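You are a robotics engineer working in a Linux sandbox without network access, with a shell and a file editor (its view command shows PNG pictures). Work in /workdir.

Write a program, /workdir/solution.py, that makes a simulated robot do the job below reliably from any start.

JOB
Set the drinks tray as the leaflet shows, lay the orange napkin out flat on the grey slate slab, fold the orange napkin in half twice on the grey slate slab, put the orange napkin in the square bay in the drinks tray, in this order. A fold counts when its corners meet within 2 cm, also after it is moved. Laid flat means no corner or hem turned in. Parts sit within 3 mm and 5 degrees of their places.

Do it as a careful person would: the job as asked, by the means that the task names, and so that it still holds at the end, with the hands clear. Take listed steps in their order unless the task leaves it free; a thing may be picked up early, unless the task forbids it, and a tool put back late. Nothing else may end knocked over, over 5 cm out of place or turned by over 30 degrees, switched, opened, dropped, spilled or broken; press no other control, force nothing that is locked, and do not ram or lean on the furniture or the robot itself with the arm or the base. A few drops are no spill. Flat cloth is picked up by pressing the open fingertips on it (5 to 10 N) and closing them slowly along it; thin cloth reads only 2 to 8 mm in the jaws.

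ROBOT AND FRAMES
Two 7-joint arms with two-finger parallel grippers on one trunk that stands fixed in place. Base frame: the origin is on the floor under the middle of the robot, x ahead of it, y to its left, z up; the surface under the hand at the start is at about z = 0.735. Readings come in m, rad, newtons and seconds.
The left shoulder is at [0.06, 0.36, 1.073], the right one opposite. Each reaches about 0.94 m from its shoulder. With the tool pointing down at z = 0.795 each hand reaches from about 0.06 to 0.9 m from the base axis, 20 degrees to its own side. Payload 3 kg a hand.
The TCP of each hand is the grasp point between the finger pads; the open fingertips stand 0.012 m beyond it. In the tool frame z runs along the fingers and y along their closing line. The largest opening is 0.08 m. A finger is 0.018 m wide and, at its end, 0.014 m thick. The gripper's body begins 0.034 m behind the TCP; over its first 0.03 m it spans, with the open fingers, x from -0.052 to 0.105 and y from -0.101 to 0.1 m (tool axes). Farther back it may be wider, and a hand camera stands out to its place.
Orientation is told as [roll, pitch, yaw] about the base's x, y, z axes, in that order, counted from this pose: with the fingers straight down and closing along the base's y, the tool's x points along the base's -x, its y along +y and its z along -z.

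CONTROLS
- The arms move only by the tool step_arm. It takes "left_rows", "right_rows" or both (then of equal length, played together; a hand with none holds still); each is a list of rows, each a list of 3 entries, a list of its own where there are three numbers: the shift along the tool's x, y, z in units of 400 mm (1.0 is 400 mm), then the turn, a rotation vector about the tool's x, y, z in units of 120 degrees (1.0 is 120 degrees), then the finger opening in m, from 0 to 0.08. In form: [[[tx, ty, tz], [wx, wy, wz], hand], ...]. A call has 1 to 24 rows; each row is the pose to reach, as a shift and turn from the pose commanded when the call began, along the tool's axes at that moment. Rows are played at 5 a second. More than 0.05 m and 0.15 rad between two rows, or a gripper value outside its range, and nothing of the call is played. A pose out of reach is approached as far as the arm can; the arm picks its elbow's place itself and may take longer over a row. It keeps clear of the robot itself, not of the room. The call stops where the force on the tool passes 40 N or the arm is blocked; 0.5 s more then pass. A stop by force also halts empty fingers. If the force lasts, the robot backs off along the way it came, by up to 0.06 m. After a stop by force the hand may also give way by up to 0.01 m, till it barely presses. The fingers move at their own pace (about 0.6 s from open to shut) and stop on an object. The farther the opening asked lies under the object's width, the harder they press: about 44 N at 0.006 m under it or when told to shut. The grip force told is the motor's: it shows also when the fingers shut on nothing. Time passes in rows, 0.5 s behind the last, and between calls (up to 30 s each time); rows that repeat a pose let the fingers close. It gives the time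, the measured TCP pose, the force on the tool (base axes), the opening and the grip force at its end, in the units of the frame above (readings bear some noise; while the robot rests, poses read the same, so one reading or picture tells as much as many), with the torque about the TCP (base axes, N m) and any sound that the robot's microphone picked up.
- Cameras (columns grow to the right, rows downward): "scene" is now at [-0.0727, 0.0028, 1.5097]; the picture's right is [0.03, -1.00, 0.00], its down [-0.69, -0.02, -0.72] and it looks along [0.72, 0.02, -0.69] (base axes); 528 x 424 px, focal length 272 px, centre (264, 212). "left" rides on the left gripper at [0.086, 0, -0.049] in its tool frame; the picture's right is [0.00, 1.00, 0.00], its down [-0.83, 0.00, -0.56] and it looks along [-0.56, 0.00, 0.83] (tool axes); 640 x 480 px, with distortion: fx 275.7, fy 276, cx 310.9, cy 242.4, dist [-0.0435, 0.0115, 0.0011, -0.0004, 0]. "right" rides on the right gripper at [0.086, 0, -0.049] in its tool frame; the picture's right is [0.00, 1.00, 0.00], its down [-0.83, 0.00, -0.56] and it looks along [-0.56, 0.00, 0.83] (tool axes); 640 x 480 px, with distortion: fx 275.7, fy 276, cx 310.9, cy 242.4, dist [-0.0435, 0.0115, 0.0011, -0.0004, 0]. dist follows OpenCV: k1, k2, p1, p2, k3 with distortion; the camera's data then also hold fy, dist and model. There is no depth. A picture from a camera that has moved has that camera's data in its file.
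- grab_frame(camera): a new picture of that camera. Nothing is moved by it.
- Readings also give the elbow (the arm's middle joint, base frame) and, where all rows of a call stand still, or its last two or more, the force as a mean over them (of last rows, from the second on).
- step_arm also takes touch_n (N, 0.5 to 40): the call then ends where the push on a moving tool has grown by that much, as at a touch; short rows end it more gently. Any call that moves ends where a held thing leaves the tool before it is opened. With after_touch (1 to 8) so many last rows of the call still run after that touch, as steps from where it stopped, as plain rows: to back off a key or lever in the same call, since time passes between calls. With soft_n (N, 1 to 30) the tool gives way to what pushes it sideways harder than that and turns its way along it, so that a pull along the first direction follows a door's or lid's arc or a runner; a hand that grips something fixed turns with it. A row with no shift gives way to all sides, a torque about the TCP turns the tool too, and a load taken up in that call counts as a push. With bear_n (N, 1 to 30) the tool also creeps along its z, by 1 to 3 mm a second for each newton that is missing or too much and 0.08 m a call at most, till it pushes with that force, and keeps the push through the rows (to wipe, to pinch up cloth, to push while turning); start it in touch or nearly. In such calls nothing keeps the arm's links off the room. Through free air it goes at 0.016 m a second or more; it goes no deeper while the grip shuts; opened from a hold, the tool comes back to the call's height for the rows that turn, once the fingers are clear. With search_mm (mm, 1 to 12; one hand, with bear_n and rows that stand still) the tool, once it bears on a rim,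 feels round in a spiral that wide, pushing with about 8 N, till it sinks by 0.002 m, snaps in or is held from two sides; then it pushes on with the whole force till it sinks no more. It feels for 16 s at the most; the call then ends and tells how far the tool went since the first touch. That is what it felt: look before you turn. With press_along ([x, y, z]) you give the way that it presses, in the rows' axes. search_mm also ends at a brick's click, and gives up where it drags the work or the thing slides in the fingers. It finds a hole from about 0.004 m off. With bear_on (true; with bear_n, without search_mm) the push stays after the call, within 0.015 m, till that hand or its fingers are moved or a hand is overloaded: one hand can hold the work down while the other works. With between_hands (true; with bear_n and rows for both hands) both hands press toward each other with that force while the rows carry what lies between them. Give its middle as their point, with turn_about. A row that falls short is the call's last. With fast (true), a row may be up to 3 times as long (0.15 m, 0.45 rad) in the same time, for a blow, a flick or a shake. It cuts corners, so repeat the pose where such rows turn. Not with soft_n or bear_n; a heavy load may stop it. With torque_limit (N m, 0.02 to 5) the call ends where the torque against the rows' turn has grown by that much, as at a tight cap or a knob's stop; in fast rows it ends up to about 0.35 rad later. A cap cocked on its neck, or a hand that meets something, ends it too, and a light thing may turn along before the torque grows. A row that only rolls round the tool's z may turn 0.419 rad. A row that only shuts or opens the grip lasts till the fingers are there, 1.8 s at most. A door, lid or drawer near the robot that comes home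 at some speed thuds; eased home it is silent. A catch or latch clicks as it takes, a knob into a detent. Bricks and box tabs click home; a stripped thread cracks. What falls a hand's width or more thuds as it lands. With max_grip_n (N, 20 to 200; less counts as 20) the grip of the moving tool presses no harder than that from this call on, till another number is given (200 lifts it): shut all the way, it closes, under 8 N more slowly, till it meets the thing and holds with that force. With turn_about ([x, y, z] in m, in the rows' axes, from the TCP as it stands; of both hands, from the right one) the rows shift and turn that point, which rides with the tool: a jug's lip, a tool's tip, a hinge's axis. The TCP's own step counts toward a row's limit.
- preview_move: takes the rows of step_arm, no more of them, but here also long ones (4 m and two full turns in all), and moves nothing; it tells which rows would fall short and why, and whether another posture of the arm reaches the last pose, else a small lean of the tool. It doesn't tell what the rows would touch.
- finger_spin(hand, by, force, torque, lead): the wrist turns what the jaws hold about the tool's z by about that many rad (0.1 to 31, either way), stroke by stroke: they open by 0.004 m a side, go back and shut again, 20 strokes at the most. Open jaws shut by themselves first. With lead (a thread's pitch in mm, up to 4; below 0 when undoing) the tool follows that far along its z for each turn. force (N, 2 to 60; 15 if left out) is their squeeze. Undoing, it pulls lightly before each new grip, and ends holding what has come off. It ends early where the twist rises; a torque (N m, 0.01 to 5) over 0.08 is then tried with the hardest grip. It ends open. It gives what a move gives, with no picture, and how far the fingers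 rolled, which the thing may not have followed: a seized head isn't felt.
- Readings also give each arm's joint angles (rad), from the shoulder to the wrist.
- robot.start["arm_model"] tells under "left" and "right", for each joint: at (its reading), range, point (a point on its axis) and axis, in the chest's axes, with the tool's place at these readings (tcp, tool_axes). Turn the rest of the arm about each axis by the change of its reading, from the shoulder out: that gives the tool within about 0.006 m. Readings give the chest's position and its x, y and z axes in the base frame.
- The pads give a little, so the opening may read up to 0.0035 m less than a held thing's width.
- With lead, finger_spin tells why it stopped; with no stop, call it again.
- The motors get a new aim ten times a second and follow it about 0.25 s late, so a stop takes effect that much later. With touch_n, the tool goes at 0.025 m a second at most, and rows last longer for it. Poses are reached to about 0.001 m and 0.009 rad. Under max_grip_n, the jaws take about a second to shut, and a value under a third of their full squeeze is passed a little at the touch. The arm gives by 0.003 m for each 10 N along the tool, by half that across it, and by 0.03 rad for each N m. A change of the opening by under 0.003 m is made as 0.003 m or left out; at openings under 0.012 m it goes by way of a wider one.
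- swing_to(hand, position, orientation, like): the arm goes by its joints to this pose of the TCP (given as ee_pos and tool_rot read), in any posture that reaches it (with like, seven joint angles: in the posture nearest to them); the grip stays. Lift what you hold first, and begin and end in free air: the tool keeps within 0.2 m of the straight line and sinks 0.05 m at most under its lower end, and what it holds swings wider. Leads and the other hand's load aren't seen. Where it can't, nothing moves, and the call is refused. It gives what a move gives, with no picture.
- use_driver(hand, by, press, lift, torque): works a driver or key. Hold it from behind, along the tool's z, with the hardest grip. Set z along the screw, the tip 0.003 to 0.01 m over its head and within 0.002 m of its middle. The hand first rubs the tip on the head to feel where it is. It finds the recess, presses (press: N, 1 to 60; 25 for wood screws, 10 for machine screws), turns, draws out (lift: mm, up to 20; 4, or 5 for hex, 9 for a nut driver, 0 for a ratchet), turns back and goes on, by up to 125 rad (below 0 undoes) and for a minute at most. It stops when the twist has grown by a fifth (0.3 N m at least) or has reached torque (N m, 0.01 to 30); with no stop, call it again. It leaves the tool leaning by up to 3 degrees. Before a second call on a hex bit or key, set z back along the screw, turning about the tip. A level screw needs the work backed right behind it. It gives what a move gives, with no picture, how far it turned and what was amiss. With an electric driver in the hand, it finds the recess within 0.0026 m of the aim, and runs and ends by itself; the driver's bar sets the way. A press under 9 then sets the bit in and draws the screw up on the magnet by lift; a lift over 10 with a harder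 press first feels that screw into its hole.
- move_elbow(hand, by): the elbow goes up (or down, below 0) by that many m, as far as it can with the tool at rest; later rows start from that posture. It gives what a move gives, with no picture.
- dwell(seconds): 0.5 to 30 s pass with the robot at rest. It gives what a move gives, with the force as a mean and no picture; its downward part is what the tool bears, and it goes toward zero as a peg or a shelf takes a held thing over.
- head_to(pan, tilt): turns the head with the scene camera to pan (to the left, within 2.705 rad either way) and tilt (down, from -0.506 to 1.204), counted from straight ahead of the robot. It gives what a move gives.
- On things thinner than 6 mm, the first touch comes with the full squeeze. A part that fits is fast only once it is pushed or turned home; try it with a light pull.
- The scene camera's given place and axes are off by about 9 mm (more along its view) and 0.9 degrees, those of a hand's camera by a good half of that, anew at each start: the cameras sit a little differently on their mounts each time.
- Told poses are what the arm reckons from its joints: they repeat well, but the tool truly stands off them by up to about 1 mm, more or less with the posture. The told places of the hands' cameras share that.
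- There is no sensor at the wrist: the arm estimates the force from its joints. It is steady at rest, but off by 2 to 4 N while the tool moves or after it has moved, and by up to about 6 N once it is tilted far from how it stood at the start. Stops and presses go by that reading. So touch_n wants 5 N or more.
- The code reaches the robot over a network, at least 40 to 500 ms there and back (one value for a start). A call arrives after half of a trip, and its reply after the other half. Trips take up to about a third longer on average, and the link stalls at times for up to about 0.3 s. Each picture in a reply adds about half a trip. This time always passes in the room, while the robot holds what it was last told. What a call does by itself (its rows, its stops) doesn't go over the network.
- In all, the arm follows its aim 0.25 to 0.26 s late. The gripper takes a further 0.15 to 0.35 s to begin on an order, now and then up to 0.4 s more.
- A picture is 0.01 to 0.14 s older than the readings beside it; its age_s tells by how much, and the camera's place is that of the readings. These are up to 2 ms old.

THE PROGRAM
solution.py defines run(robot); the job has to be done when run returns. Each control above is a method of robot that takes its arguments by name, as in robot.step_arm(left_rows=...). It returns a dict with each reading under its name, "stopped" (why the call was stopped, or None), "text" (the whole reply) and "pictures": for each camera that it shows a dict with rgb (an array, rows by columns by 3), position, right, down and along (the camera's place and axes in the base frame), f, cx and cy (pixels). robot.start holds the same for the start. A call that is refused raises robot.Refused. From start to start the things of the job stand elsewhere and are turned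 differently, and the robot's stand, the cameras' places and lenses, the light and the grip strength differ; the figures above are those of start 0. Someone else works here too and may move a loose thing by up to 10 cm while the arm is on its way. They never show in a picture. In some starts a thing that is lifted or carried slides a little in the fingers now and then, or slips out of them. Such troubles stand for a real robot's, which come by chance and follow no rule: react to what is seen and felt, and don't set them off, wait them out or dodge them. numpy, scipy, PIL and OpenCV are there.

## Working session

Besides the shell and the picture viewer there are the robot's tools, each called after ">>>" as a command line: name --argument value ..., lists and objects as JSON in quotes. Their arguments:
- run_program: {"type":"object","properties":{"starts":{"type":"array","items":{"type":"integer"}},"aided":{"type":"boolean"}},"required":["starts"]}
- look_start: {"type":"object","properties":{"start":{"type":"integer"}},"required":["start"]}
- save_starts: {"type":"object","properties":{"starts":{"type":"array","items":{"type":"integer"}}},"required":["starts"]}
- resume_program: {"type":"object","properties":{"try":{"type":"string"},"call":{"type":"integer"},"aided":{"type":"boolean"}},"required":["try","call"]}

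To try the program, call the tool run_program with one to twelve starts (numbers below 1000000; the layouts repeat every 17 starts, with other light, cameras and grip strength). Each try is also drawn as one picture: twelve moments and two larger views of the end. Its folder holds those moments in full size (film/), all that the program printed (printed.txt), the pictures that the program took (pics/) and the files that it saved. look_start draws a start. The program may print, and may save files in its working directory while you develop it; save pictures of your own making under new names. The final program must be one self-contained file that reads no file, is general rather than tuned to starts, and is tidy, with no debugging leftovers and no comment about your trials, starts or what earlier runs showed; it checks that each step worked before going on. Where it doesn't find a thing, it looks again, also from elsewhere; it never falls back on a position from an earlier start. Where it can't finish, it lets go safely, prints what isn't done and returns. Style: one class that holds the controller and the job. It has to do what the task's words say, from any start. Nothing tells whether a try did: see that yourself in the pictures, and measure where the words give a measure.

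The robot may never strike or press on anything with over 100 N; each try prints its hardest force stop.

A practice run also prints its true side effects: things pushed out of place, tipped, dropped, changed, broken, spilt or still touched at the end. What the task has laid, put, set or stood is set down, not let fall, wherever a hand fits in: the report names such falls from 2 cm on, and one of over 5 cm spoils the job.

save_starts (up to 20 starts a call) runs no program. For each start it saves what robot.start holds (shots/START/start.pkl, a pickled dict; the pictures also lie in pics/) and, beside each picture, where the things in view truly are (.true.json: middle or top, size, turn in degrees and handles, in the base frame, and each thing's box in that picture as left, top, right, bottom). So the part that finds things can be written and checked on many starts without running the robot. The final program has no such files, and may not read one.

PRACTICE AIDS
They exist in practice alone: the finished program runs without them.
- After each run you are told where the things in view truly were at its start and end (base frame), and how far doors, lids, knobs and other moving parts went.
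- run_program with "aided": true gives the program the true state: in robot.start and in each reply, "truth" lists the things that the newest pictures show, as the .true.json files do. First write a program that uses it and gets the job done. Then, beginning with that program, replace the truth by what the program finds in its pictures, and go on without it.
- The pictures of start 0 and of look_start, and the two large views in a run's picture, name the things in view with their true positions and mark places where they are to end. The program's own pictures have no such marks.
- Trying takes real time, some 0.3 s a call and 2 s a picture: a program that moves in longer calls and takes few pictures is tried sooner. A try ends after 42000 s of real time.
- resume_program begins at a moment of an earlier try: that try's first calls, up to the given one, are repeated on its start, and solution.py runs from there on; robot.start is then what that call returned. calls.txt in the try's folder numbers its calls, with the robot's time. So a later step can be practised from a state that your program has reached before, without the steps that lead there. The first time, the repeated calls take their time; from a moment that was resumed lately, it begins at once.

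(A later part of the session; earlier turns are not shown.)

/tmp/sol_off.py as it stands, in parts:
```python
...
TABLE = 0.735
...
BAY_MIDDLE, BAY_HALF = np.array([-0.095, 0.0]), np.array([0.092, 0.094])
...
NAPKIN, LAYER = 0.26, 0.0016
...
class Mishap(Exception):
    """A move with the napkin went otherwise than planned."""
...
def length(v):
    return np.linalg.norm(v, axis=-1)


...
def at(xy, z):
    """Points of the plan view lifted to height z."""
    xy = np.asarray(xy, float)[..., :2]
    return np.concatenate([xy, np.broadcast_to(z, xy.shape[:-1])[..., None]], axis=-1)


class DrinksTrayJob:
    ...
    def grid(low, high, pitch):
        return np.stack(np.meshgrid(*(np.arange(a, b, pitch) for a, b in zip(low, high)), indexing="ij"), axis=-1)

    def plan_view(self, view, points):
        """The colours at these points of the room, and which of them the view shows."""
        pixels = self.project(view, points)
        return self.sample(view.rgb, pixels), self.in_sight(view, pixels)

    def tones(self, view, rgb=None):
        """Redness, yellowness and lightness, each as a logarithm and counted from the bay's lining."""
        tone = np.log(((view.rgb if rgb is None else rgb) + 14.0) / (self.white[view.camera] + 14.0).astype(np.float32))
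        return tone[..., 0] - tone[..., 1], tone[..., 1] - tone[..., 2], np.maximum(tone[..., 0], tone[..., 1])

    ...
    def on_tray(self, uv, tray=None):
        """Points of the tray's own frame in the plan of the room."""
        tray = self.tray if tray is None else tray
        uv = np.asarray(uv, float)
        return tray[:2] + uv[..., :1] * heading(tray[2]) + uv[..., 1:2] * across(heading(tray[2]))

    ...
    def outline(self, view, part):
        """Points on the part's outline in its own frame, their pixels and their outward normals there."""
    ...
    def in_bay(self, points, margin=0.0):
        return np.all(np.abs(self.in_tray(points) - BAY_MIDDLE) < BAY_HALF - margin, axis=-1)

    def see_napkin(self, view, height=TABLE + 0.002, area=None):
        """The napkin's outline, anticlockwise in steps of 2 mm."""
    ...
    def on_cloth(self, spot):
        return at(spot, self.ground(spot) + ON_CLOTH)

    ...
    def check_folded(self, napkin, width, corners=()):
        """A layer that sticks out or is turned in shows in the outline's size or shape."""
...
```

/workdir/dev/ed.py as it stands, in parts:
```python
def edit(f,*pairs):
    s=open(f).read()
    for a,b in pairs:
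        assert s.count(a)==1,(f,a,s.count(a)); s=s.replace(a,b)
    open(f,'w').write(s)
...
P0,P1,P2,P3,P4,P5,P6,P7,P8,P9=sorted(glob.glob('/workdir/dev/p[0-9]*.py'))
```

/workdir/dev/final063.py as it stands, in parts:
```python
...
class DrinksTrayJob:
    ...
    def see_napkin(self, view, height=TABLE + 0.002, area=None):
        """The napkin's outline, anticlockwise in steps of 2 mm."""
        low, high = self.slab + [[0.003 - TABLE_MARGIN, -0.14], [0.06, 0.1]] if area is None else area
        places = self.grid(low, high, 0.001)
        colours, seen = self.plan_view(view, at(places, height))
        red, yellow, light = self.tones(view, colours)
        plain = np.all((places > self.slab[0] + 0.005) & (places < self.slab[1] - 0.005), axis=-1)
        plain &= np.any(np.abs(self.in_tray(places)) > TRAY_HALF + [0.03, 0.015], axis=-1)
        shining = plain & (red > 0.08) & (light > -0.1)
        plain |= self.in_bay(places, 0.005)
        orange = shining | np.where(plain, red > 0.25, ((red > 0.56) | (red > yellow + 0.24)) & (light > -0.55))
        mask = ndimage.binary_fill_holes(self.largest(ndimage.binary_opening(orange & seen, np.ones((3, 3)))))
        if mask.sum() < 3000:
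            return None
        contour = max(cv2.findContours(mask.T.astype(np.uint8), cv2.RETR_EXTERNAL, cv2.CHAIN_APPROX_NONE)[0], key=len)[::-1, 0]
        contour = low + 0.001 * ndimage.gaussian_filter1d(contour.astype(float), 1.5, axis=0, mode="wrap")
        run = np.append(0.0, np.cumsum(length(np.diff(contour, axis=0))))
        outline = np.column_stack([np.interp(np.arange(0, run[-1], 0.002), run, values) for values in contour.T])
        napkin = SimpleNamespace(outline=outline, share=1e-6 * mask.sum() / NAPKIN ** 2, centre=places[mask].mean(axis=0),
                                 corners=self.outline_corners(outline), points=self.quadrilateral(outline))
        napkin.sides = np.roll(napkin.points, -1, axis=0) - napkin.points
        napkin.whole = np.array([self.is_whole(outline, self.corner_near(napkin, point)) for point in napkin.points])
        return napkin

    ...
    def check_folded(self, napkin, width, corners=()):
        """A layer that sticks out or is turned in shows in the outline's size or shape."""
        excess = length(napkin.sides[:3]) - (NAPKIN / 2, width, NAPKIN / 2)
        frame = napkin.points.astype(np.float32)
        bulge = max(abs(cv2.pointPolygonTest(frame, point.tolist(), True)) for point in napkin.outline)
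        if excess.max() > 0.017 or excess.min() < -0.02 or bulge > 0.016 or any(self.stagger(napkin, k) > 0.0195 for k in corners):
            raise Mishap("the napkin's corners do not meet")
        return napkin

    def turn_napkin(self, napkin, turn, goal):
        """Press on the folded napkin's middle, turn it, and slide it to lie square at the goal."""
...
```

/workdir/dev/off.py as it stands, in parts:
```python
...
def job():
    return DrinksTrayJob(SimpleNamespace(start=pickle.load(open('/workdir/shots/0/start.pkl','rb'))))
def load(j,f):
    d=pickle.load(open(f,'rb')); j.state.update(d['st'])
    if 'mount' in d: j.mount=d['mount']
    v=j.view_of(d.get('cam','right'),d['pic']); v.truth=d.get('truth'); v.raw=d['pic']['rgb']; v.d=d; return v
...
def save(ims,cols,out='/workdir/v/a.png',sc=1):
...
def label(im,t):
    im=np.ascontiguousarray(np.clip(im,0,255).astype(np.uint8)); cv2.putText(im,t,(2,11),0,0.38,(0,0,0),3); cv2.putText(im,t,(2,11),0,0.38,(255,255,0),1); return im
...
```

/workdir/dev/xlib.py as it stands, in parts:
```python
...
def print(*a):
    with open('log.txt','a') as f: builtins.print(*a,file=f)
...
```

```bash
cd /workdir && cat > dev/t_flap1.py <<'E'
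exec(open('/workdir/dev/un.py').read())
def loadtops(f):
    st,out=pickle.load(open(f,'rb')); j=job(); j.__dict__.update(st); res=[]
    for k,v in out:
        v.rgb=cv2.GaussianBlur(np.asarray(v.raw,np.float32),(0,0),0.6); v.free=np.unpackbits(v.free)[:480*640].reshape(480,640)
        if k=='top': n=j.see_napkin(v); h=TABLE+0.002
        else:
            m=j.on_tray(BAY_MIDDLE); h=j.on_cloth(m)[2]-0.008
            n=j.see_napkin(v,h,(np.maximum(m-0.15,(j.edge+0.004,-np.inf)),m+0.15))
            if n and not j.in_bay(n.centre): n=None
        if n: res.append((k,v,n,h))
    return j,res
def inner(j,v,n,h,depth=0.016):
    low,high=n.outline.min(0)-0.005,n.outline.max(0)+0.005
    g=j.grid(low,high,0.001); col,seen=j.plan_view(v,at(g,h))
    m=np.zeros(g.shape[:2],np.uint8); cv2.fillPoly(m,[np.round((n.outline-low)/0.001).astype(np.int32)[:,::-1]],1)
    d=ndimage.distance_transform_edt(m)*0.001
    L=j.tones(v,col)[2]
    G=ndimage.gaussian_gradient_magnitude(L,1.2)
    return col,G,d
if __name__=='__main__':
    ims=[]; rows=[]
    for f in sorted(glob.glob('/workdir/dev/tops/*.pk')):
        j,res=loadtops(f); r=os.path.basename(f)[-6:-3]
        q=[x for x in res if x[0]=='top' and x[2].share<0.33][:1]+[x for x in res if x[0]=='bay'][-1:]+[x for x in res if x[0]=='top' and 0.4<x[2].share<0.6][:1]
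        for k,v,n,h in q:
            col,G,d=inner(j,v,n,h)
            s=[int(((G>t)&(d>dd)).sum()) for dd in (0.016,0.02) for t in (0.012,0.02,0.03)]
            print(r,k,v.n,round(n.share,2),s,round(float(np.median(G[d>0.016])),4))
            if n.share<0.33: ims+= [label(col[::-1,::-1],r+k),np.dstack([G*5000*(d>0.016),G*5000,G*5000*(d>0.016)])[::-1,::-1]]
    save(ims,12)
E
python3 dev/t_flap1.py
```

```text
190 top 465 0.28 [2, 0, 0, 2, 0, 0] 0.0033
190 bay 517 0.26 [345, 9, 0, 328, 9, 0] 0.0048
190 top 405 0.53 [496, 53, 0, 423, 34, 0] 0.0034
191 top 521 0.28 [13, 2, 0, 9, 0, 0] 0.0034
191 bay 566 0.27 [17, 0, 0, 17, 0, 0] 0.0038
191 top 462 0.54 [189, 10, 0, 139, 0, 0] 0.0038
192 top 520 0.28 [2, 0, 0, 0, 0, 0] 0.0031
192 bay 573 0.26 [98, 0, 0, 92, 0, 0] 0.0046
192 top 461 0.54 [35, 0, 0, 17, 0, 0] 0.0034
193 top 545 0.28 [11, 0, 0, 2, 0, 0] 0.0031
193 bay 598 0.27 [95, 0, 0, 69, 0, 0] 0.0043
193 top 487 0.54 [35, 0, 0, 3, 0, 0] 0.0032
194 top 328 0.29 [4925, 3955, 3054, 4196, 3368, 2578] 0.0081
194 bay 559 0.26 [147, 0, 0, 126, 0, 0] 0.0045
194 top 454 0.53 [345, 0, 0, 300, 0, 0] 0.0042
195 top 677 0.28 [12, 0, 0, 0, 0, 0] 0.0034
195 bay 722 0.27 [120, 0, 0, 109, 0, 0] 0.0044
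195 top 479 0.53 [263, 2, 0, 173, 0, 0] 0.0035
196 top 529 0.28 [75, 0, 0, 50, 0, 0] 0.0043
196 bay 582 0.26 [835, 8, 0, 741, 8, 0] 0.0062
196 top 471 0.53 [201, 0, 0, 181, 0, 0] 0.0044
197 top 464 0.28 [54, 10, 2, 15, 0, 0] 0.0041
197 bay 509 0.27 [346, 9, 1, 283, 0, 0] 0.005
197 top 404 0.53 [251, 0, 0, 177, 0, 0] 0.0042
198 top 460 0.28 [258, 35, 0, 223, 31, 0] 0.0043
198 bay 505 0.27 [217, 0, 0, 161, 0, 0] 0.0048
198 top 400 0.54 [161, 0, 0, 125, 0, 0] 0.004
201 top 277 0.29 [4951, 3594, 2694, 4342, 3199, 2407] 0.0092
201 bay 509 0.26 [88, 0, 0, 83, 0, 0] 0.0044
201 top 404 0.53 [44, 0, 0, 22, 0, 0] 0.0037
202 top 460 0.28 [16, 0, 0, 2, 0, 0] 0.0037
202 bay 505 0.26 [132, 0, 0, 117, 0, 0] 0.0046
202 top 400 0.54 [555, 23, 0, 440, 16, 0] 0.0039
203 top 514 0.28 [0, 0, 0, 0, 0, 0] 0.0011
203 bay 560 0.27 [0, 0, 0, 0, 0, 0] 0.001
203 top 455 0.53 [0, 0, 0, 0, 0, 0] 0.0011
204 top 786 0.28 [0, 0, 0, 0, 0, 0] 0.003
204 bay 838 0.26 [20, 0, 0, 13, 0, 0] 0.0041
204 top 728 0.53 [133, 0, 0, 68, 0, 0] 0.0034
205 top 520 0.27 [2206, 891, 473, 1809, 641, 289] 0.0067
205 bay 562 0.26 [2377, 1224, 780, 1821, 781, 416] 0.0074
205 top 461 0.53 [782, 1, 0, 699, 1, 0] 0.0052
206 top 532 0.28 [25, 0, 0, 7, 0, 0] 0.0036
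206 bay 578 0.26 [72, 0, 0, 69, 0, 0] 0.0044
206 top 480 0.54 [67, 0, 0, 37, 0, 0] 0.0037
207 top 523 0.28 [160, 0, 0, 148, 0, 0] 0.0043
207 bay 568 0.26 [234, 0, 0, 205, 0, 0] 0.0051
207 top 464 0.53 [621, 54, 0, 570, 40, 0] 0.0042
208 top 779 0.28 [26, 0, 0, 16, 0, 0] 0.0037
208 bay 823 0.27 [0, 0, 0, 0, 0, 0] 0.0036
208 top 721 0.54 [182, 0, 0, 104, 0, 0] 0.0037
209 top 596 0.28 [7, 0, 0, 6, 0, 0] 0.0033
209 bay 649 0.27 [296, 0, 0, 215, 0, 0] 0.0051
209 top 538 0.54 [41, 0, 0, 25, 0, 0] 0.0038
210 top 556 0.29 [31, 0, 0, 20, 0, 0] 0.0039
210 bay 610 0.27 [508, 0, 0, 473, 0, 0] 0.0057
210 top 496 0.54 [393, 23, 0, 326, 19, 0] 0.0041
211 top 274 0.29 [4426, 3551, 2651, 3813, 3068, 2265] 0.0069
211 bay 507 0.27 [0, 0, 0, 0, 0, 0] 0.0034
211 top 402 0.54 [19, 0, 0, 18, 0, 0] 0.003
212 top 688 0.28 [59, 0, 0, 22, 0, 0] 0.0033
212 bay 733 0.27 [90, 0, 0, 81, 0, 0] 0.0042
212 top 628 0.54 [7, 0, 0, 4, 0, 0] 0.0032
213 top 560 0.28 [50, 0, 0, 44, 0, 0] 0.0043
213 bay 613 0.27 [468, 4, 0, 395, 0, 0] 0.0055
213 top 501 0.54 [312, 2, 0, 265, 2, 0] 0.0043
```

View /workdir/v/a.png

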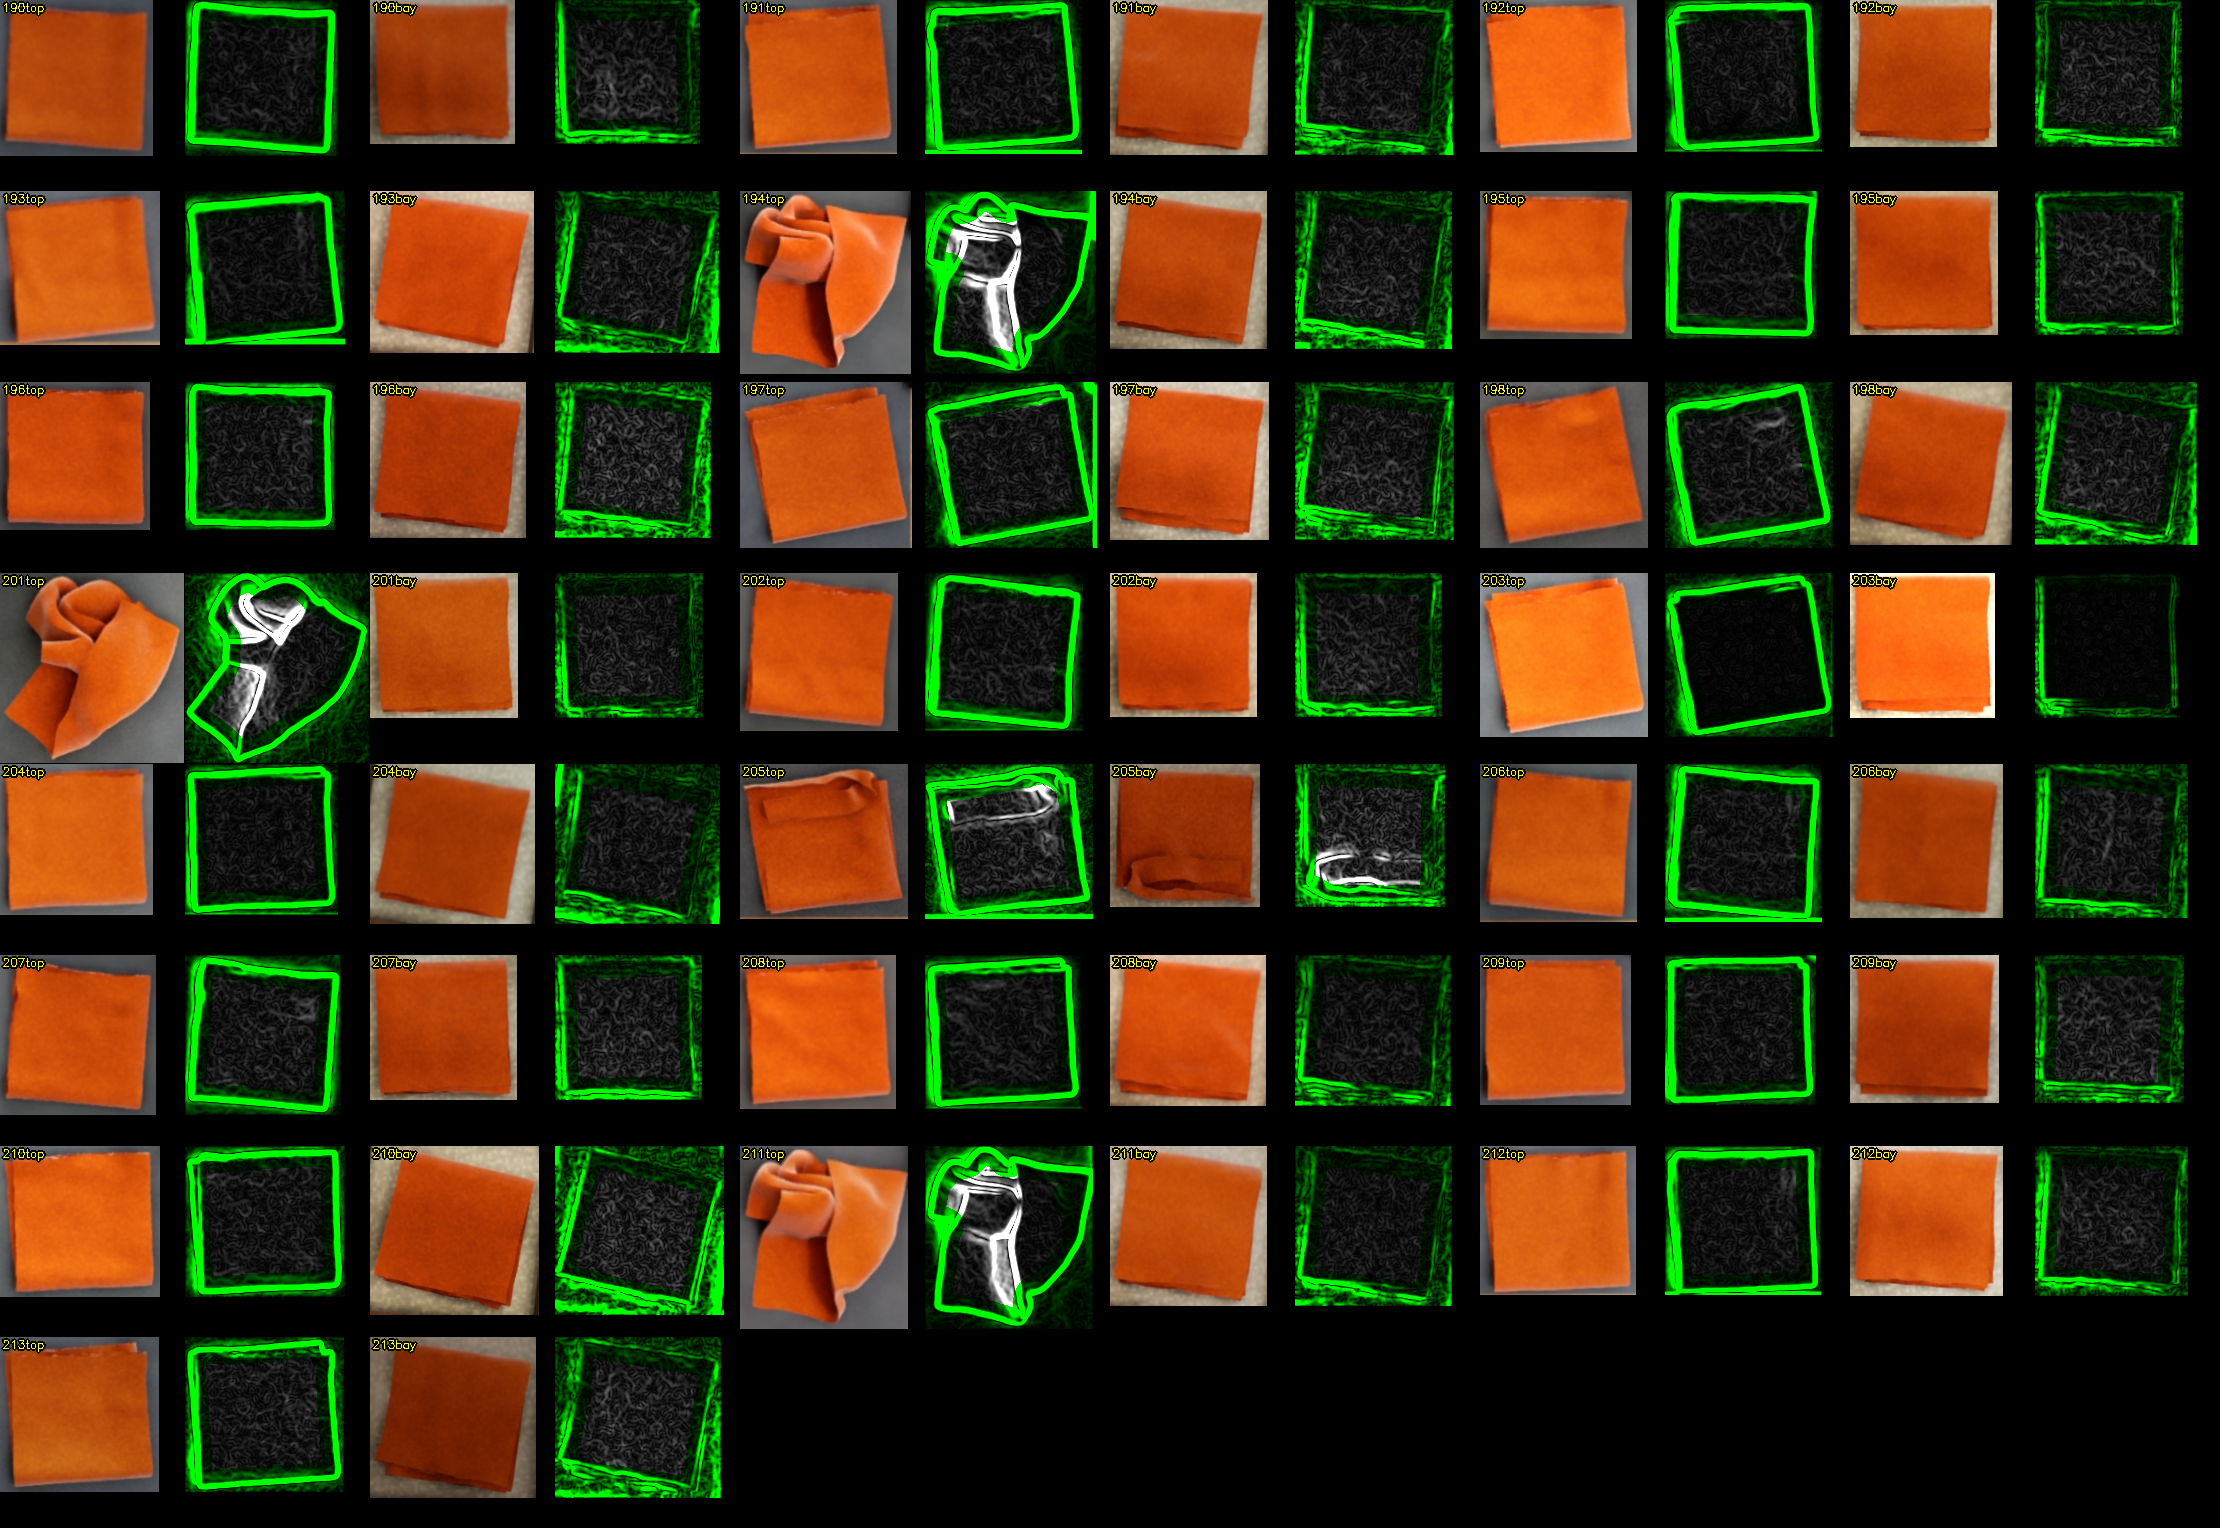

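```bash
cd /workdir && cat > dev/t_flap2.py <<'E'
exec(open('/workdir/dev/t_flap1.py').read().split("if __name__")[0])
R={}
for f in sorted(glob.glob('/workdir/dev/tops/*.pk')):
    j,res=loadtops(f); r=os.path.basename(f)[-6:-3]
    for k,v,n,h in res:
        if len(n.corners)<4 or n.share>0.6: continue
        try: j.note=lambda m:None; j.check_folded(n,NAPKIN if length(n.sides[1])>0.2 else NAPKIN/2)
        except Mishap: continue
        low,high=n.outline.min(0)-0.005,n.outline.max(0)+0.005
        g=j.grid(low,high,0.001); col,seen=j.plan_view(v,at(g,h))
        m=np.zeros(g.shape[:2],np.uint8); cv2.fillPoly(m,[np.round((n.outline-low)/0.001).astype(np.int32)[:,::-1]],1)
        d=ndimage.distance_transform_edt(m); red,yel,light=j.tones(v,col)
        row=[]
        for L in (light,light-red/2,light-red):
            G=ndimage.gaussian_gradient_magnitude(L,1.2)[d>17]
            row+=[np.sort(G)[-150],np.median(G)]
        R[r,k,v.n,round(n.share,2)]=row
for c in (0,2,4):
    print(c,len(R),[(k[:3],round(float(R[k][c]),3),round(float(R[k][c+1]),4)) for k in sorted(R,key=lambda k:-R[k][c])[:10]])
E
python3 dev/t_flap2.py
```

```text
0 144 [(('205', 'bay', 562), 0.089, 0.0074), (('205', 'bay', 560), 0.089, 0.007), (('205', 'bay', 558), 0.088, 0.007), (('205', 'top', 532), 0.056, 0.0061), (('205', 'top', 520), 0.053, 0.0067), (('207', 'top', 542), 0.018, 0.0044), (('198', 'top', 472), 0.018, 0.0048), (('207', 'top', 464), 0.017, 0.0042), (('196', 'top', 543), 0.017, 0.005), (('207', 'top', 535), 0.016, 0.0043)]
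2 144 [(('205', 'bay', 562), 0.119, 0.0112), (('205', 'bay', 558), 0.117, 0.0105), (('205', 'bay', 560), 0.116, 0.0104), (('205', 'top', 520), 0.078, 0.0104), (('205', 'top', 532), 0.074, 0.0096), (('198', 'top', 472), 0.03, 0.0074), (('207', 'top', 464), 0.028, 0.0064), (('207', 'top', 542), 0.027, 0.0064), (('190', 'top', 405), 0.025, 0.0052), (('207', 'top', 535), 0.024, 0.0066)]
4 144 [(('205', 'bay', 560), 0.146, 0.0143), (('205', 'bay', 558), 0.145, 0.0145), (('205', 'bay', 562), 0.145, 0.0154), (('205', 'top', 520), 0.106, 0.0142), (('205', 'top', 532), 0.095, 0.0134), (('198', 'top', 472), 0.042, 0.0103), (('207', 'top', 464), 0.039, 0.0087), (('207', 'top', 542), 0.036, 0.0086), (('190', 'top', 405), 0.035, 0.0071), (('205', 'top', 461), 0.033, 0.0116)]
```

```bash
cd /workdir && cat > /tmp/e1.py <<'E'
exec(open('/workdir/dev/ed.py').read())
edit(P7,("""        napkin.sides = np.roll(""","""        contrast = ndimage.gaussian_gradient_magnitude(light - red / 2, 1.2)[ndimage.distance_transform_edt(mask) > 17]
        napkin.smooth = np.sum(contrast > 0.048) < 150
        napkin.sides = np.roll("""))
edit(P9,("""shows in the outline's size or shape.\"\"\"""","""shows in the outline's size or shape, or as an edge within it.\"\"\""""),
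("""            raise Mishap("the napkin's corners do not meet")
""","""            raise Mishap("the napkin's corners do not meet")
        if not napkin.smooth:
            raise Mishap("a hem of the napkin lies turned back")
"""))
E
python3 /tmp/e1.py; cat dev/ed.py; cat dev/p4_partvision.py; cat dev/t_208.py
```

```text
def edit(f,*pairs):
    s=open(f).read()
    for a,b in pairs:
        assert s.count(a)==1,(f,a,s.count(a)); s=s.replace(a,b)
    open(f,'w').write(s)
def swap(f,start,end,new):
    s=open(f).read(); a=s.index(start); b=s.index(end,a) if end else len(s); open(f,'w').write(s[:a]+new+s[b:])
import glob
P0,P1,P2,P3,P4,P5,P6,P7,P8,P9=sorted(glob.glob('/workdir/dev/p[0-9]*.py'))
    # --------------------------------------------------------- seeing the parts

    @staticmethod
    def part(kind, foot, axis=UP, seat=None):
        return SimpleNamespace(kind=kind, foot=np.array(foot, float), axis=np.array(axis, float), seat=seat)

    @staticmethod
    def to_room(part, local):
        """Points of a part's own frame (z along its axis) in the room."""
        return part.foot + local @ rotation(swing(UP, part.axis)).T

    def paint_part(self, view, canvas, part, value, grow=0.0):
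        circle = heading(np.linspace(0, 2 * np.pi, 24, endpoint=False))
        hoops = self.to_room(part, np.array([at((r + grow) * circle, z) for r, z in PROFILES[part.kind]]))
        origin, axes = self.frame(view)
        if ((hoops - origin) @ axes[:, 2]).min() > 0.01:
            for k in range(len(hoops) - 1):
                self.paint(view, canvas, hoops[k:k + 2].reshape(-1, 3), value)

    def unhidden(self, view, subject=None):
        """The pixels where no hand and no known part stands in front of the subject (the tray if there is none)."""
        free, eye = view.free.copy(), self.frame(view)[0]
        for part in self.parts:
            if subject is None:
                self.paint_part(view, free, part, 0, 0.002)
            elif part is not subject and length((part.foot - subject.foot)[:2]) > 0.02:
                if length((part.foot - eye)[:2]) < length((subject.foot - eye)[:2]):
                    self.paint_part(view, free, part, 0, 0.002)
        return free

    def colour_maps(self, view):
        """For each pixel, how much it looks like each of the parts' colours."""
        if not hasattr(view, "maps"):
            red, yellow, light = self.tones(view)
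            view.maps = {
                "green": ramp(0.2 * yellow - red, 0.0, 0.15) * ramp(yellow, 0.08, 0.25),
                "yellow": ramp(red, -0.12, -0.02) * np.maximum(ramp(yellow - 2.3 * red, 0.05, 0.2), ramp(yellow - 1.5 * red, 0.2, 0.5)) * ramp(light, -1.3, -0.8),
                "amber": ramp(yellow - 0.6 * red, 0.3, 0.55) * ramp(red - 0.12 * yellow, 0.08, 0.2) * ramp(light, -0.9, -0.5),
                "dark": ramp(-light, 0.55, 0.95),
                "orange": np.maximum(ramp(red, 0.5, 0.62), ramp(red - yellow, 0.18, 0.3)) * ramp(light, -0.7, -0.45),
                "wine": ramp(red - 0.8 * yellow, 0.12, 0.02) * np.maximum(ramp(-light, 0.5, 0.9), 0.6 * ramp(red, 0.15, 0.08)) * ramp(red, -0.3, -0.12),
                "walnut": ramp(red - 0.8 * yellow, 0.04, 0.14) * ramp(-light, 0.35, 0.75)}
        return view.maps

    def votes(self, views, marks, places):
        """How well these marks round each place account for the colours in the views."""
        score, pitch = np.zeros(places.shape[:2]), length(places[0, 1] - places[0, 0])
        for colour, height, inner, outer, weight in marks:
            total, count = np.zeros_like(score), np.zeros_like(score)
            for view in views:
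                pixels = self.project(view, at(places, TABLE + height))
                seen = self.in_sight(view, pixels)
                total += seen * np.sqrt(self.sample(self.colour_maps(view)[colour], pixels))
                count += seen
            shared = (total / np.maximum(count, 1)) ** 2
            reach = int(outer / pitch) + 1
            radius = pitch * length(self.grid((-reach, -reach), (reach + 1, reach + 1), 1))
            band = ((radius >= inner) & (radius <= outer)).astype(float)
            known = np.minimum(count, min(len(views), 2)) / min(len(views), 2)
            score += weight * cv2.filter2D(shared * known, -1, band / band.sum(), borderType=cv2.BORDER_CONSTANT)
        return score

    def outline(self, view, part):
        """Points on the part's outline in its own frame, their pixels and their outward normals there."""
        axes = self.to_room(part, np.eye(3)) - part.foot
        eye = axes @ (self.frame(view)[0] - part.foot)
        spacing = 2.5 * length(eye) / view.focal[0]
        points, tangents = [], []
        for profile in filter(np.any, (PROFILES[part.kind], INSIDES.get(part.kind))):
            spots, ways = [], []
            for r, z in profile:
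                circle = heading(np.arange(0, 2 * np.pi, spacing / r))
                spots.append(at(r * circle, z))
                ways.append(at(across(circle), 0.0))
            for (r0, z0), (r1, z1) in zip(profile[:-1], profile[1:]):
                grazing = (r0 + (r1 - r0) / (z1 - z0) * (eye[2] - z0)) / max(length(eye[:2]), 1e-6)
                for side in (-1, 1) if abs(grazing) < 1 else ():
                    out = heading(bearing(eye) + side * np.arccos(grazing))
                    low, way = at(r0 * out, z0), at((r1 - r0) * out, z1 - z0)
                    count = int(length(np.cross(way, unit(eye))) / spacing)
                    spots.append(low + (np.arange(count)[:, None] + 0.5) / max(count, 1) * way)
                    ways.append(np.tile(unit(way), (count, 1)))
            spots, ways = np.concatenate(spots), np.concatenate(ways)
            levels = np.union1d(profile[:, 1], np.arange(profile[0, 1], profile[-1, 1], 0.001))
            share = (levels - eye[2]) / (spots[:, 2:] - eye[2] + 1e-9)
            passing = length(eye[:2] + share[..., None] * (spots[:, None, :2] - eye[:2]))
            clear = np.max(np.interp(levels, profile[:, 1], profile[:, 0]) - passing, axis=1) < 0.0001
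            points.append(spots[clear])
            tangents.append(ways[clear])
        points, tangents = np.concatenate(points), np.concatenate(tangents)
        pixels, ahead, outside = (self.project(view, self.to_room(part, p))
                                  for p in (points, points + 0.001 * tangents, points * [1.05, 1.05, 1]))
        normals = across(unit(ahead - pixels))
        return points, pixels, normals * np.sign(np.sum(normals * (outside - pixels), axis=1))[:, None]

    def shifted(self, part, freedoms, amounts):
        change = np.asarray(amounts) @ freedoms
        return self.part(part.kind, part.foot + change[:3], unit(part.axis + change[3:]))

    @staticmethod
    def middle(part):
        return part.foot + part.axis * PROFILES[part.kind][-1, 1] / 2

    @staticmethod
    def pivoting(part, centre, about):
        """The freedom to turn about a line, scaled to the way made 4 cm from it."""
        return np.append(np.cross(about, part.foot - centre), np.cross(about, part.axis)) / 0.04

    def outline_terms(self, view, free, part, freedoms, above):
        points, pixels, normals = self.outline(view, part)
        keep = self.in_sight(view, pixels, free) & (points[:, 2] >= above)
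        points, pixels, normals = points[keep], pixels[keep], normals[keep]
        nudged = [self.project(view, self.to_room(self.shifted(part, freedoms, 1e-4 * e), points)) for e in np.eye(len(freedoms))]
        return pixels, normals, np.sum((nudged - pixels) * normals, axis=-1).T / 1e-4

    def shift_onto_edges(self, views, masks, part, span, freedoms, above=0.0):
        """The best of a grid of moves by up to span along each freedom."""
        steps = np.linspace(-span, span, 21 if len(freedoms) < 3 else 13)
        trials = np.array(list(itertools.product(steps, repeat=len(freedoms))))
        merit, count = -1e-3 * length(trials), 20
        for view, free in zip(views, masks):
            pixels, normals, slopes = self.outline_terms(view, free, part, freedoms, above)
            if len(pixels):
                moves = np.round(2 * slopes @ trials.T).astype(int)
                most = np.abs(moves).max() + 4
                strength = self.edge_strength(view, pixels, normals, np.arange(-most, most + 1) / 2)
                strength = ndimage.maximum_filter1d(strength, 1 + int(2 * np.median(length(slopes)) * (steps[1] - steps[0])), axis=1)
                merit += np.take_along_axis(strength / (strength + 12.0), moves + most, axis=1).sum(axis=0)
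                count += len(pixels)
        part = self.shifted(part, freedoms, trials[merit.argmax()])
        part.quality = merit.max() / count
        return part

    def snap_to_edges(self, views, masks, part, reach, freedoms, above=0.0):
        """One least-squares step toward the edges within reach; the quality is the share of the outline on an edge."""
        normal, pull, agree = np.eye(len(freedoms)) / 0.002 ** 2, np.zeros(len(freedoms)), np.zeros(0)
        for view, free in zip(views, masks):
            pixels, normals, slopes = self.outline_terms(view, free, part, freedoms, above)
            if len(pixels):
                found, clear = self.find_edges(view, pixels, normals, reach, free=free)
                gaps = np.sum((found - pixels) * normals, axis=1)
                weights = clear / (1 + (gaps / (0.35 * reach)) ** 2)
                normal += slopes.T @ (slopes * weights[:, None])
                pull += slopes.T @ (weights * gaps)
                agree = np.append(agree, (np.abs(gaps) < 1.3) & (clear > 0.1))
        part = self.shifted(part, freedoms, np.linalg.solve(normal, pull))
        part.quality = agree.sum() / max(len(agree), 20)
        return part

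    def fit_part(self, views, part, span, freedoms=SLIDING, above=0.0):
        """The part moved by up to span along each freedom to where its outline meets the pictures' edges."""
        masks = [self.unhidden(view, part) for view in views]
        part = self.shift_onto_edges(views, masks, part, span, freedoms, above)
        for reach in (4, 2, 2, 2) if len(freedoms) > 2 and span > 0.004 else (2, 2, 2):
            part = self.snap_to_edges(views, masks, part, reach, freedoms, above)
        return part

    def colour_vote(self, views, part):
        """How much of the part's colour the pictures show where it is taken to be."""
        colour, height, radius = BLOBS[part.kind]
        ball = part.foot + height * part.axis + 0.8 * radius * unit(self.grid((-2, -2, -2), (3, 3, 3), 1).reshape(-1, 3))
        votes = np.concatenate([self.sample(self.colour_maps(view)[colour], pixels)[self.in_sight(view, pixels)]
                                for view in views for pixels in [self.project(view, ball)]])
        return votes.sum() / max(len(votes), 1)

    def fit_tumbled(self, views, kind, centre):
        """The part that best fits the pictures with its blob near this point, whichever way it points."""
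        _, height, radius = BLOBS[kind]
        masks = [self.unhidden(view, self.part(kind, centre)) for view in views]
        axes = np.concatenate([at(np.sin(tilt) * heading(np.arange(0, 6.28, step)), np.cos(tilt)) for tilt, step in np.radians(TUMBLES)])

        def refined(part, reaches):
            for reach in reaches:
                tilts = [self.pivoting(part, self.middle(part), about) for about in rotation(swing(UP, part.axis)).T[:2]]
                part = self.snap_to_edges(views, masks, part, reach, np.vstack([FLOATING, tilts]))
            part.vote = self.colour_vote(views, part)
            return part

        def best(fits, count):
            return sorted(fits, key=lambda part: -part.quality - 0.2 * getattr(part, "vote", 0.0))[:count]

        fits = []
        for _ in range(2):
            rough = [self.shift_onto_edges(views, masks, self.part(kind, centre - height * axis, axis), 0.006 + radius / 3, FLOATING) for axis in axes]
            fits = best(fits + [refined(part, (6, 4, 4, 3, 2, 2, 2)) for part in best(rough, 20)], 3)
            centre = fits[0].foot + height * fits[0].axis
        # The outline can catch on an edge within the part, so the best fits are tried again along their axes, and level.
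        widest, tall = PROFILES[kind].max(axis=0)
        retries = [self.part(kind, part.foot + shift * part.axis, part.axis) for part in fits for shift in (-0.012, -0.008, -0.004, 0.004, 0.008, 0.012)]
        retries += [self.part(kind, at(self.middle(part), TABLE + widest) - tall / 2 * axis, axis)
                    for part in fits if abs(part.axis[2]) < 0.5 for axis in at(heading(bearing(part.axis) + np.array([-0.06, 0.0, 0.06])), 0.0)]
        fits += [refined(part, (4, 3, 3, 2, 2, 2)) for part in retries]
        return best([part for part in fits if self.surface_points(part)[:, 2].min() > TABLE - 0.006] or fits, 1)[0]

    def search_area(self):
        return self.grid((0.46, self.tray[1] - 0.56), (1.08, self.tray[1] + 0.42), 0.003)

    def detect(self, views, kind, count):
        """Up to count parts of this kind that stand on the table, away from the known ones."""
        places = self.search_area()
        score = self.votes(views, MARKS[kind], places)
        score[np.all(np.abs(self.in_tray(places)) < TRAY_HALF + 0.008, axis=-1)] = 0
        radius = PROFILES[kind][:, 0].max()
        for other in self.parts:
            if {kind, other.kind} != {"stopper", "ring"}:
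                score[length(places - other.foot[:2]) < radius + PROFILES[other.kind][:, 0].max() - 0.006] = 0
        found = []
        while len(found) < count + 2 and score.max() > 0.2:
            best = np.unravel_index(score.argmax(), score.shape)
            part = self.fit_part(views, self.part(kind, at(places[best], TABLE)), 0.007)
            part.vote = score[best]
            found.append(part)
            score[length(places - places[best]) < 1.7 * radius] = 0
        found = [part for part in found if part.quality > 0.55 and part.vote > 0.45]
        return sorted(found, key=lambda part: -part.vote * part.quality)[:count]

    def blobs(self, views, kind, count):
        """The likeliest points for a part of this kind in any pose, away from the known parts."""
        colour, _, radius = BLOBS[kind]
        places, heights = self.search_area(), radius + np.array([0.003, 0.014, 0.025])
        far = PROFILES[kind].max() / 2 + 0.018
        score = np.array([self.votes(views, [(colour, z, 0, radius, 1.0), (colour, z, far, far + 0.01, -1.0)], places) for z in heights])
        for point in self.leaflet[self.leaflet[:, 2] <= TABLE]:
            score[:, (places[..., 0] > point[0]) & (np.abs(places[..., 1] - point[1]) < 0.01)] = 0
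        for other in self.parts:
            score[:, length(places - self.middle(other)[:2]) < PROFILES[other.kind][:, 0].max() + (0.012 if other.kind != "ring" else -1)] = 0
        found = []
        while len(found) < count and score.max() > 0.1:
            level, *best = np.unravel_index(score.argmax(), score.shape)
            found.append(at(places[tuple(best)], TABLE + heights[level]))
            score[:, length(places - found[-1][:2]) < far] = 0
        return found

    def find_leaflet(self, views):
        """Points on the leaflet that leans behind the tray, for the hands to keep clear of."""
        places = self.grid((self.tray[0], self.tray[1] - 0.4), (1.1, self.tray[1] + 0.4), 0.004)
        pale, count = np.zeros(places.shape[:2]), np.zeros(places.shape[:2])
        for view in views:
            colours, seen = self.plan_view(view, at(places, TABLE))
            red, yellow, light = self.tones(view, colours)
            pale += seen & (red < 0.07) & (yellow < 0.08) & (light > -0.45)
            count += seen
        paper = (pale > 0.7 * count) & (count > 1) & np.any(np.abs(self.in_tray(places)) > TRAY_HALF + 0.005, axis=-1)
        paper = ndimage.binary_opening(paper, np.ones((2, 8)))
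        columns = np.flatnonzero(paper.any(axis=0))
        if len(columns) > 20:
            foot = places[paper.argmax(axis=0)[columns], columns]
            foot = foot[np.abs(foot[:, 0] - np.percentile(foot[:, 0], 30)) < 0.025]
            y = foot[0, 1] + np.arange(-0.01, LEAFLET_WIDTH + 0.02, 0.015)
            x = np.polyval(np.polyfit(foot[:, 1], foot[:, 0], 1), y) - 0.004
            self.leaflet = np.concatenate([at(np.c_[x + 0.4 * rise, y], TABLE + rise) for rise in np.arange(0, 0.28, 0.02)])

    def find_heap(self, views):
        """Points over the crumpled napkin, for the hands to keep clear of."""
        places = self.grid((0.51, self.tray[1]), (0.95, self.tray[1] + 0.65), 0.01)
        labels, _ = ndimage.label(self.votes(views, [("orange", 0.008, 0, 0.005, 1.0)], places) > 0.4)
        if labels.any():
            self.heap = at(places[labels == 1 + np.bincount(labels.ravel())[1:].argmax()], TABLE + 0.04)

exec(open('/workdir/dev/un.py').read())
r='063_start208'
if not os.path.exists(f'/workdir/runs/{r}/state.pk'):
    j,vs=first(r)
    for kind in COUNTS: j.parts+=j.detect(vs,kind,COUNTS[kind])
    pickle.dump({k:getattr(j,k) for k in ('mount','white','tray','parts','leaflet','heap')},open(f'/workdir/runs/{r}/state.pk','wb'))
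j=setup(r); print([(p.kind,p.foot) for p in j.parts if p.kind=='stopper'])
part=j.of_kind('stopper')[0]; j.parts=[p for p in j.parts if p.kind not in('stopper','decanter')]+j.goals()[:1]
for n,span,doubt in [(69,.007,0),(72,.004,.6),(76,.003,.8)]:
    v=one(j,r,n,.029+(0.016 if doubt<0.7 else 0)); j.look=lambda h:v; print(n,j.see_again('right',part,span,doubt),part.foot,part.axis)
j.note_held('right',part); h0=j.held['right']; ims=[label(overlay(j,v,[part],2)[500:920,440:820],'76')]
def d(p,v):
    P,A=v.tool; f=(p.foot-P)@A; a=p.axis@A; return f'{p.quality:.2f}:({1e3*(f[0]-h0.foot[0]):.1f},{1e3*(f[1]-h0.foot[1]):.1f},{1e3*(f[2]-h0.foot[2]):.1f},{np.degrees(swing(h0.axis,a)[1]):.0f},{np.degrees(np.arcsin(a[1])):.0f})'
for n,hid in [(80,0),(82,0),(89,.015),(91,0),(97,.015)]:
    v=one(j,r,n,.029); c=j.carried('right'); P,axes=v.tool
    fr=np.vstack([axes.T[::2]@FLOATING,j.pivoting(c,P,axes[:,1])])
    still=j.fit_part([v],c,.0005,axes.T[1:2]@FLOATING,hid); moved=max((j.fit_part([v],c,s,fr,hid) for s in (.003,.007,.012)),key=lambda f:f.quality)
    print(n,P,np.degrees(j.state['right_tool_rot']).round(),d(still,v),d(moved,v),d(j.fit_slipped(v,still,hid),v)); j.check_held(v,hid)
    ims.append(label(overlay(j,v,[j.carried('right')],2)[500:920,440:820],str(n)))
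j.held['right']=None; g=j.goals()[1]; j.parts.append(g)
for ns in ([100],[106,108],[262,264,266,268,270,276,278,280,282,285,287]):
    vs=pick(j,r,ns,.037 if ns==[100] else .08)
    print(ns,j.sits_well(vs,g),[(round(float(f.quality),2),(1e3*(f.foot-g.foot)[:2]).round(1).tolist()) for f in [j.fit_part([v],g,.003,SLIDING,.016) for v in vs]])
    for v in vs[:5]:
        c=np.round(j.project(v,j.middle(g)[None])[0]*4).astype(int); w=200 if ns==[100] else 100
        ims.append(label(cv2.resize(cv2.copyMakeBorder(overlay(j,v,[g],4),w,w,w,w,0)[c[1]:c[1]+2*w,c[0]:c[0]+2*w],(380,420)),str(v.n)))
save(ims[:12],6,sc=0.85)
```

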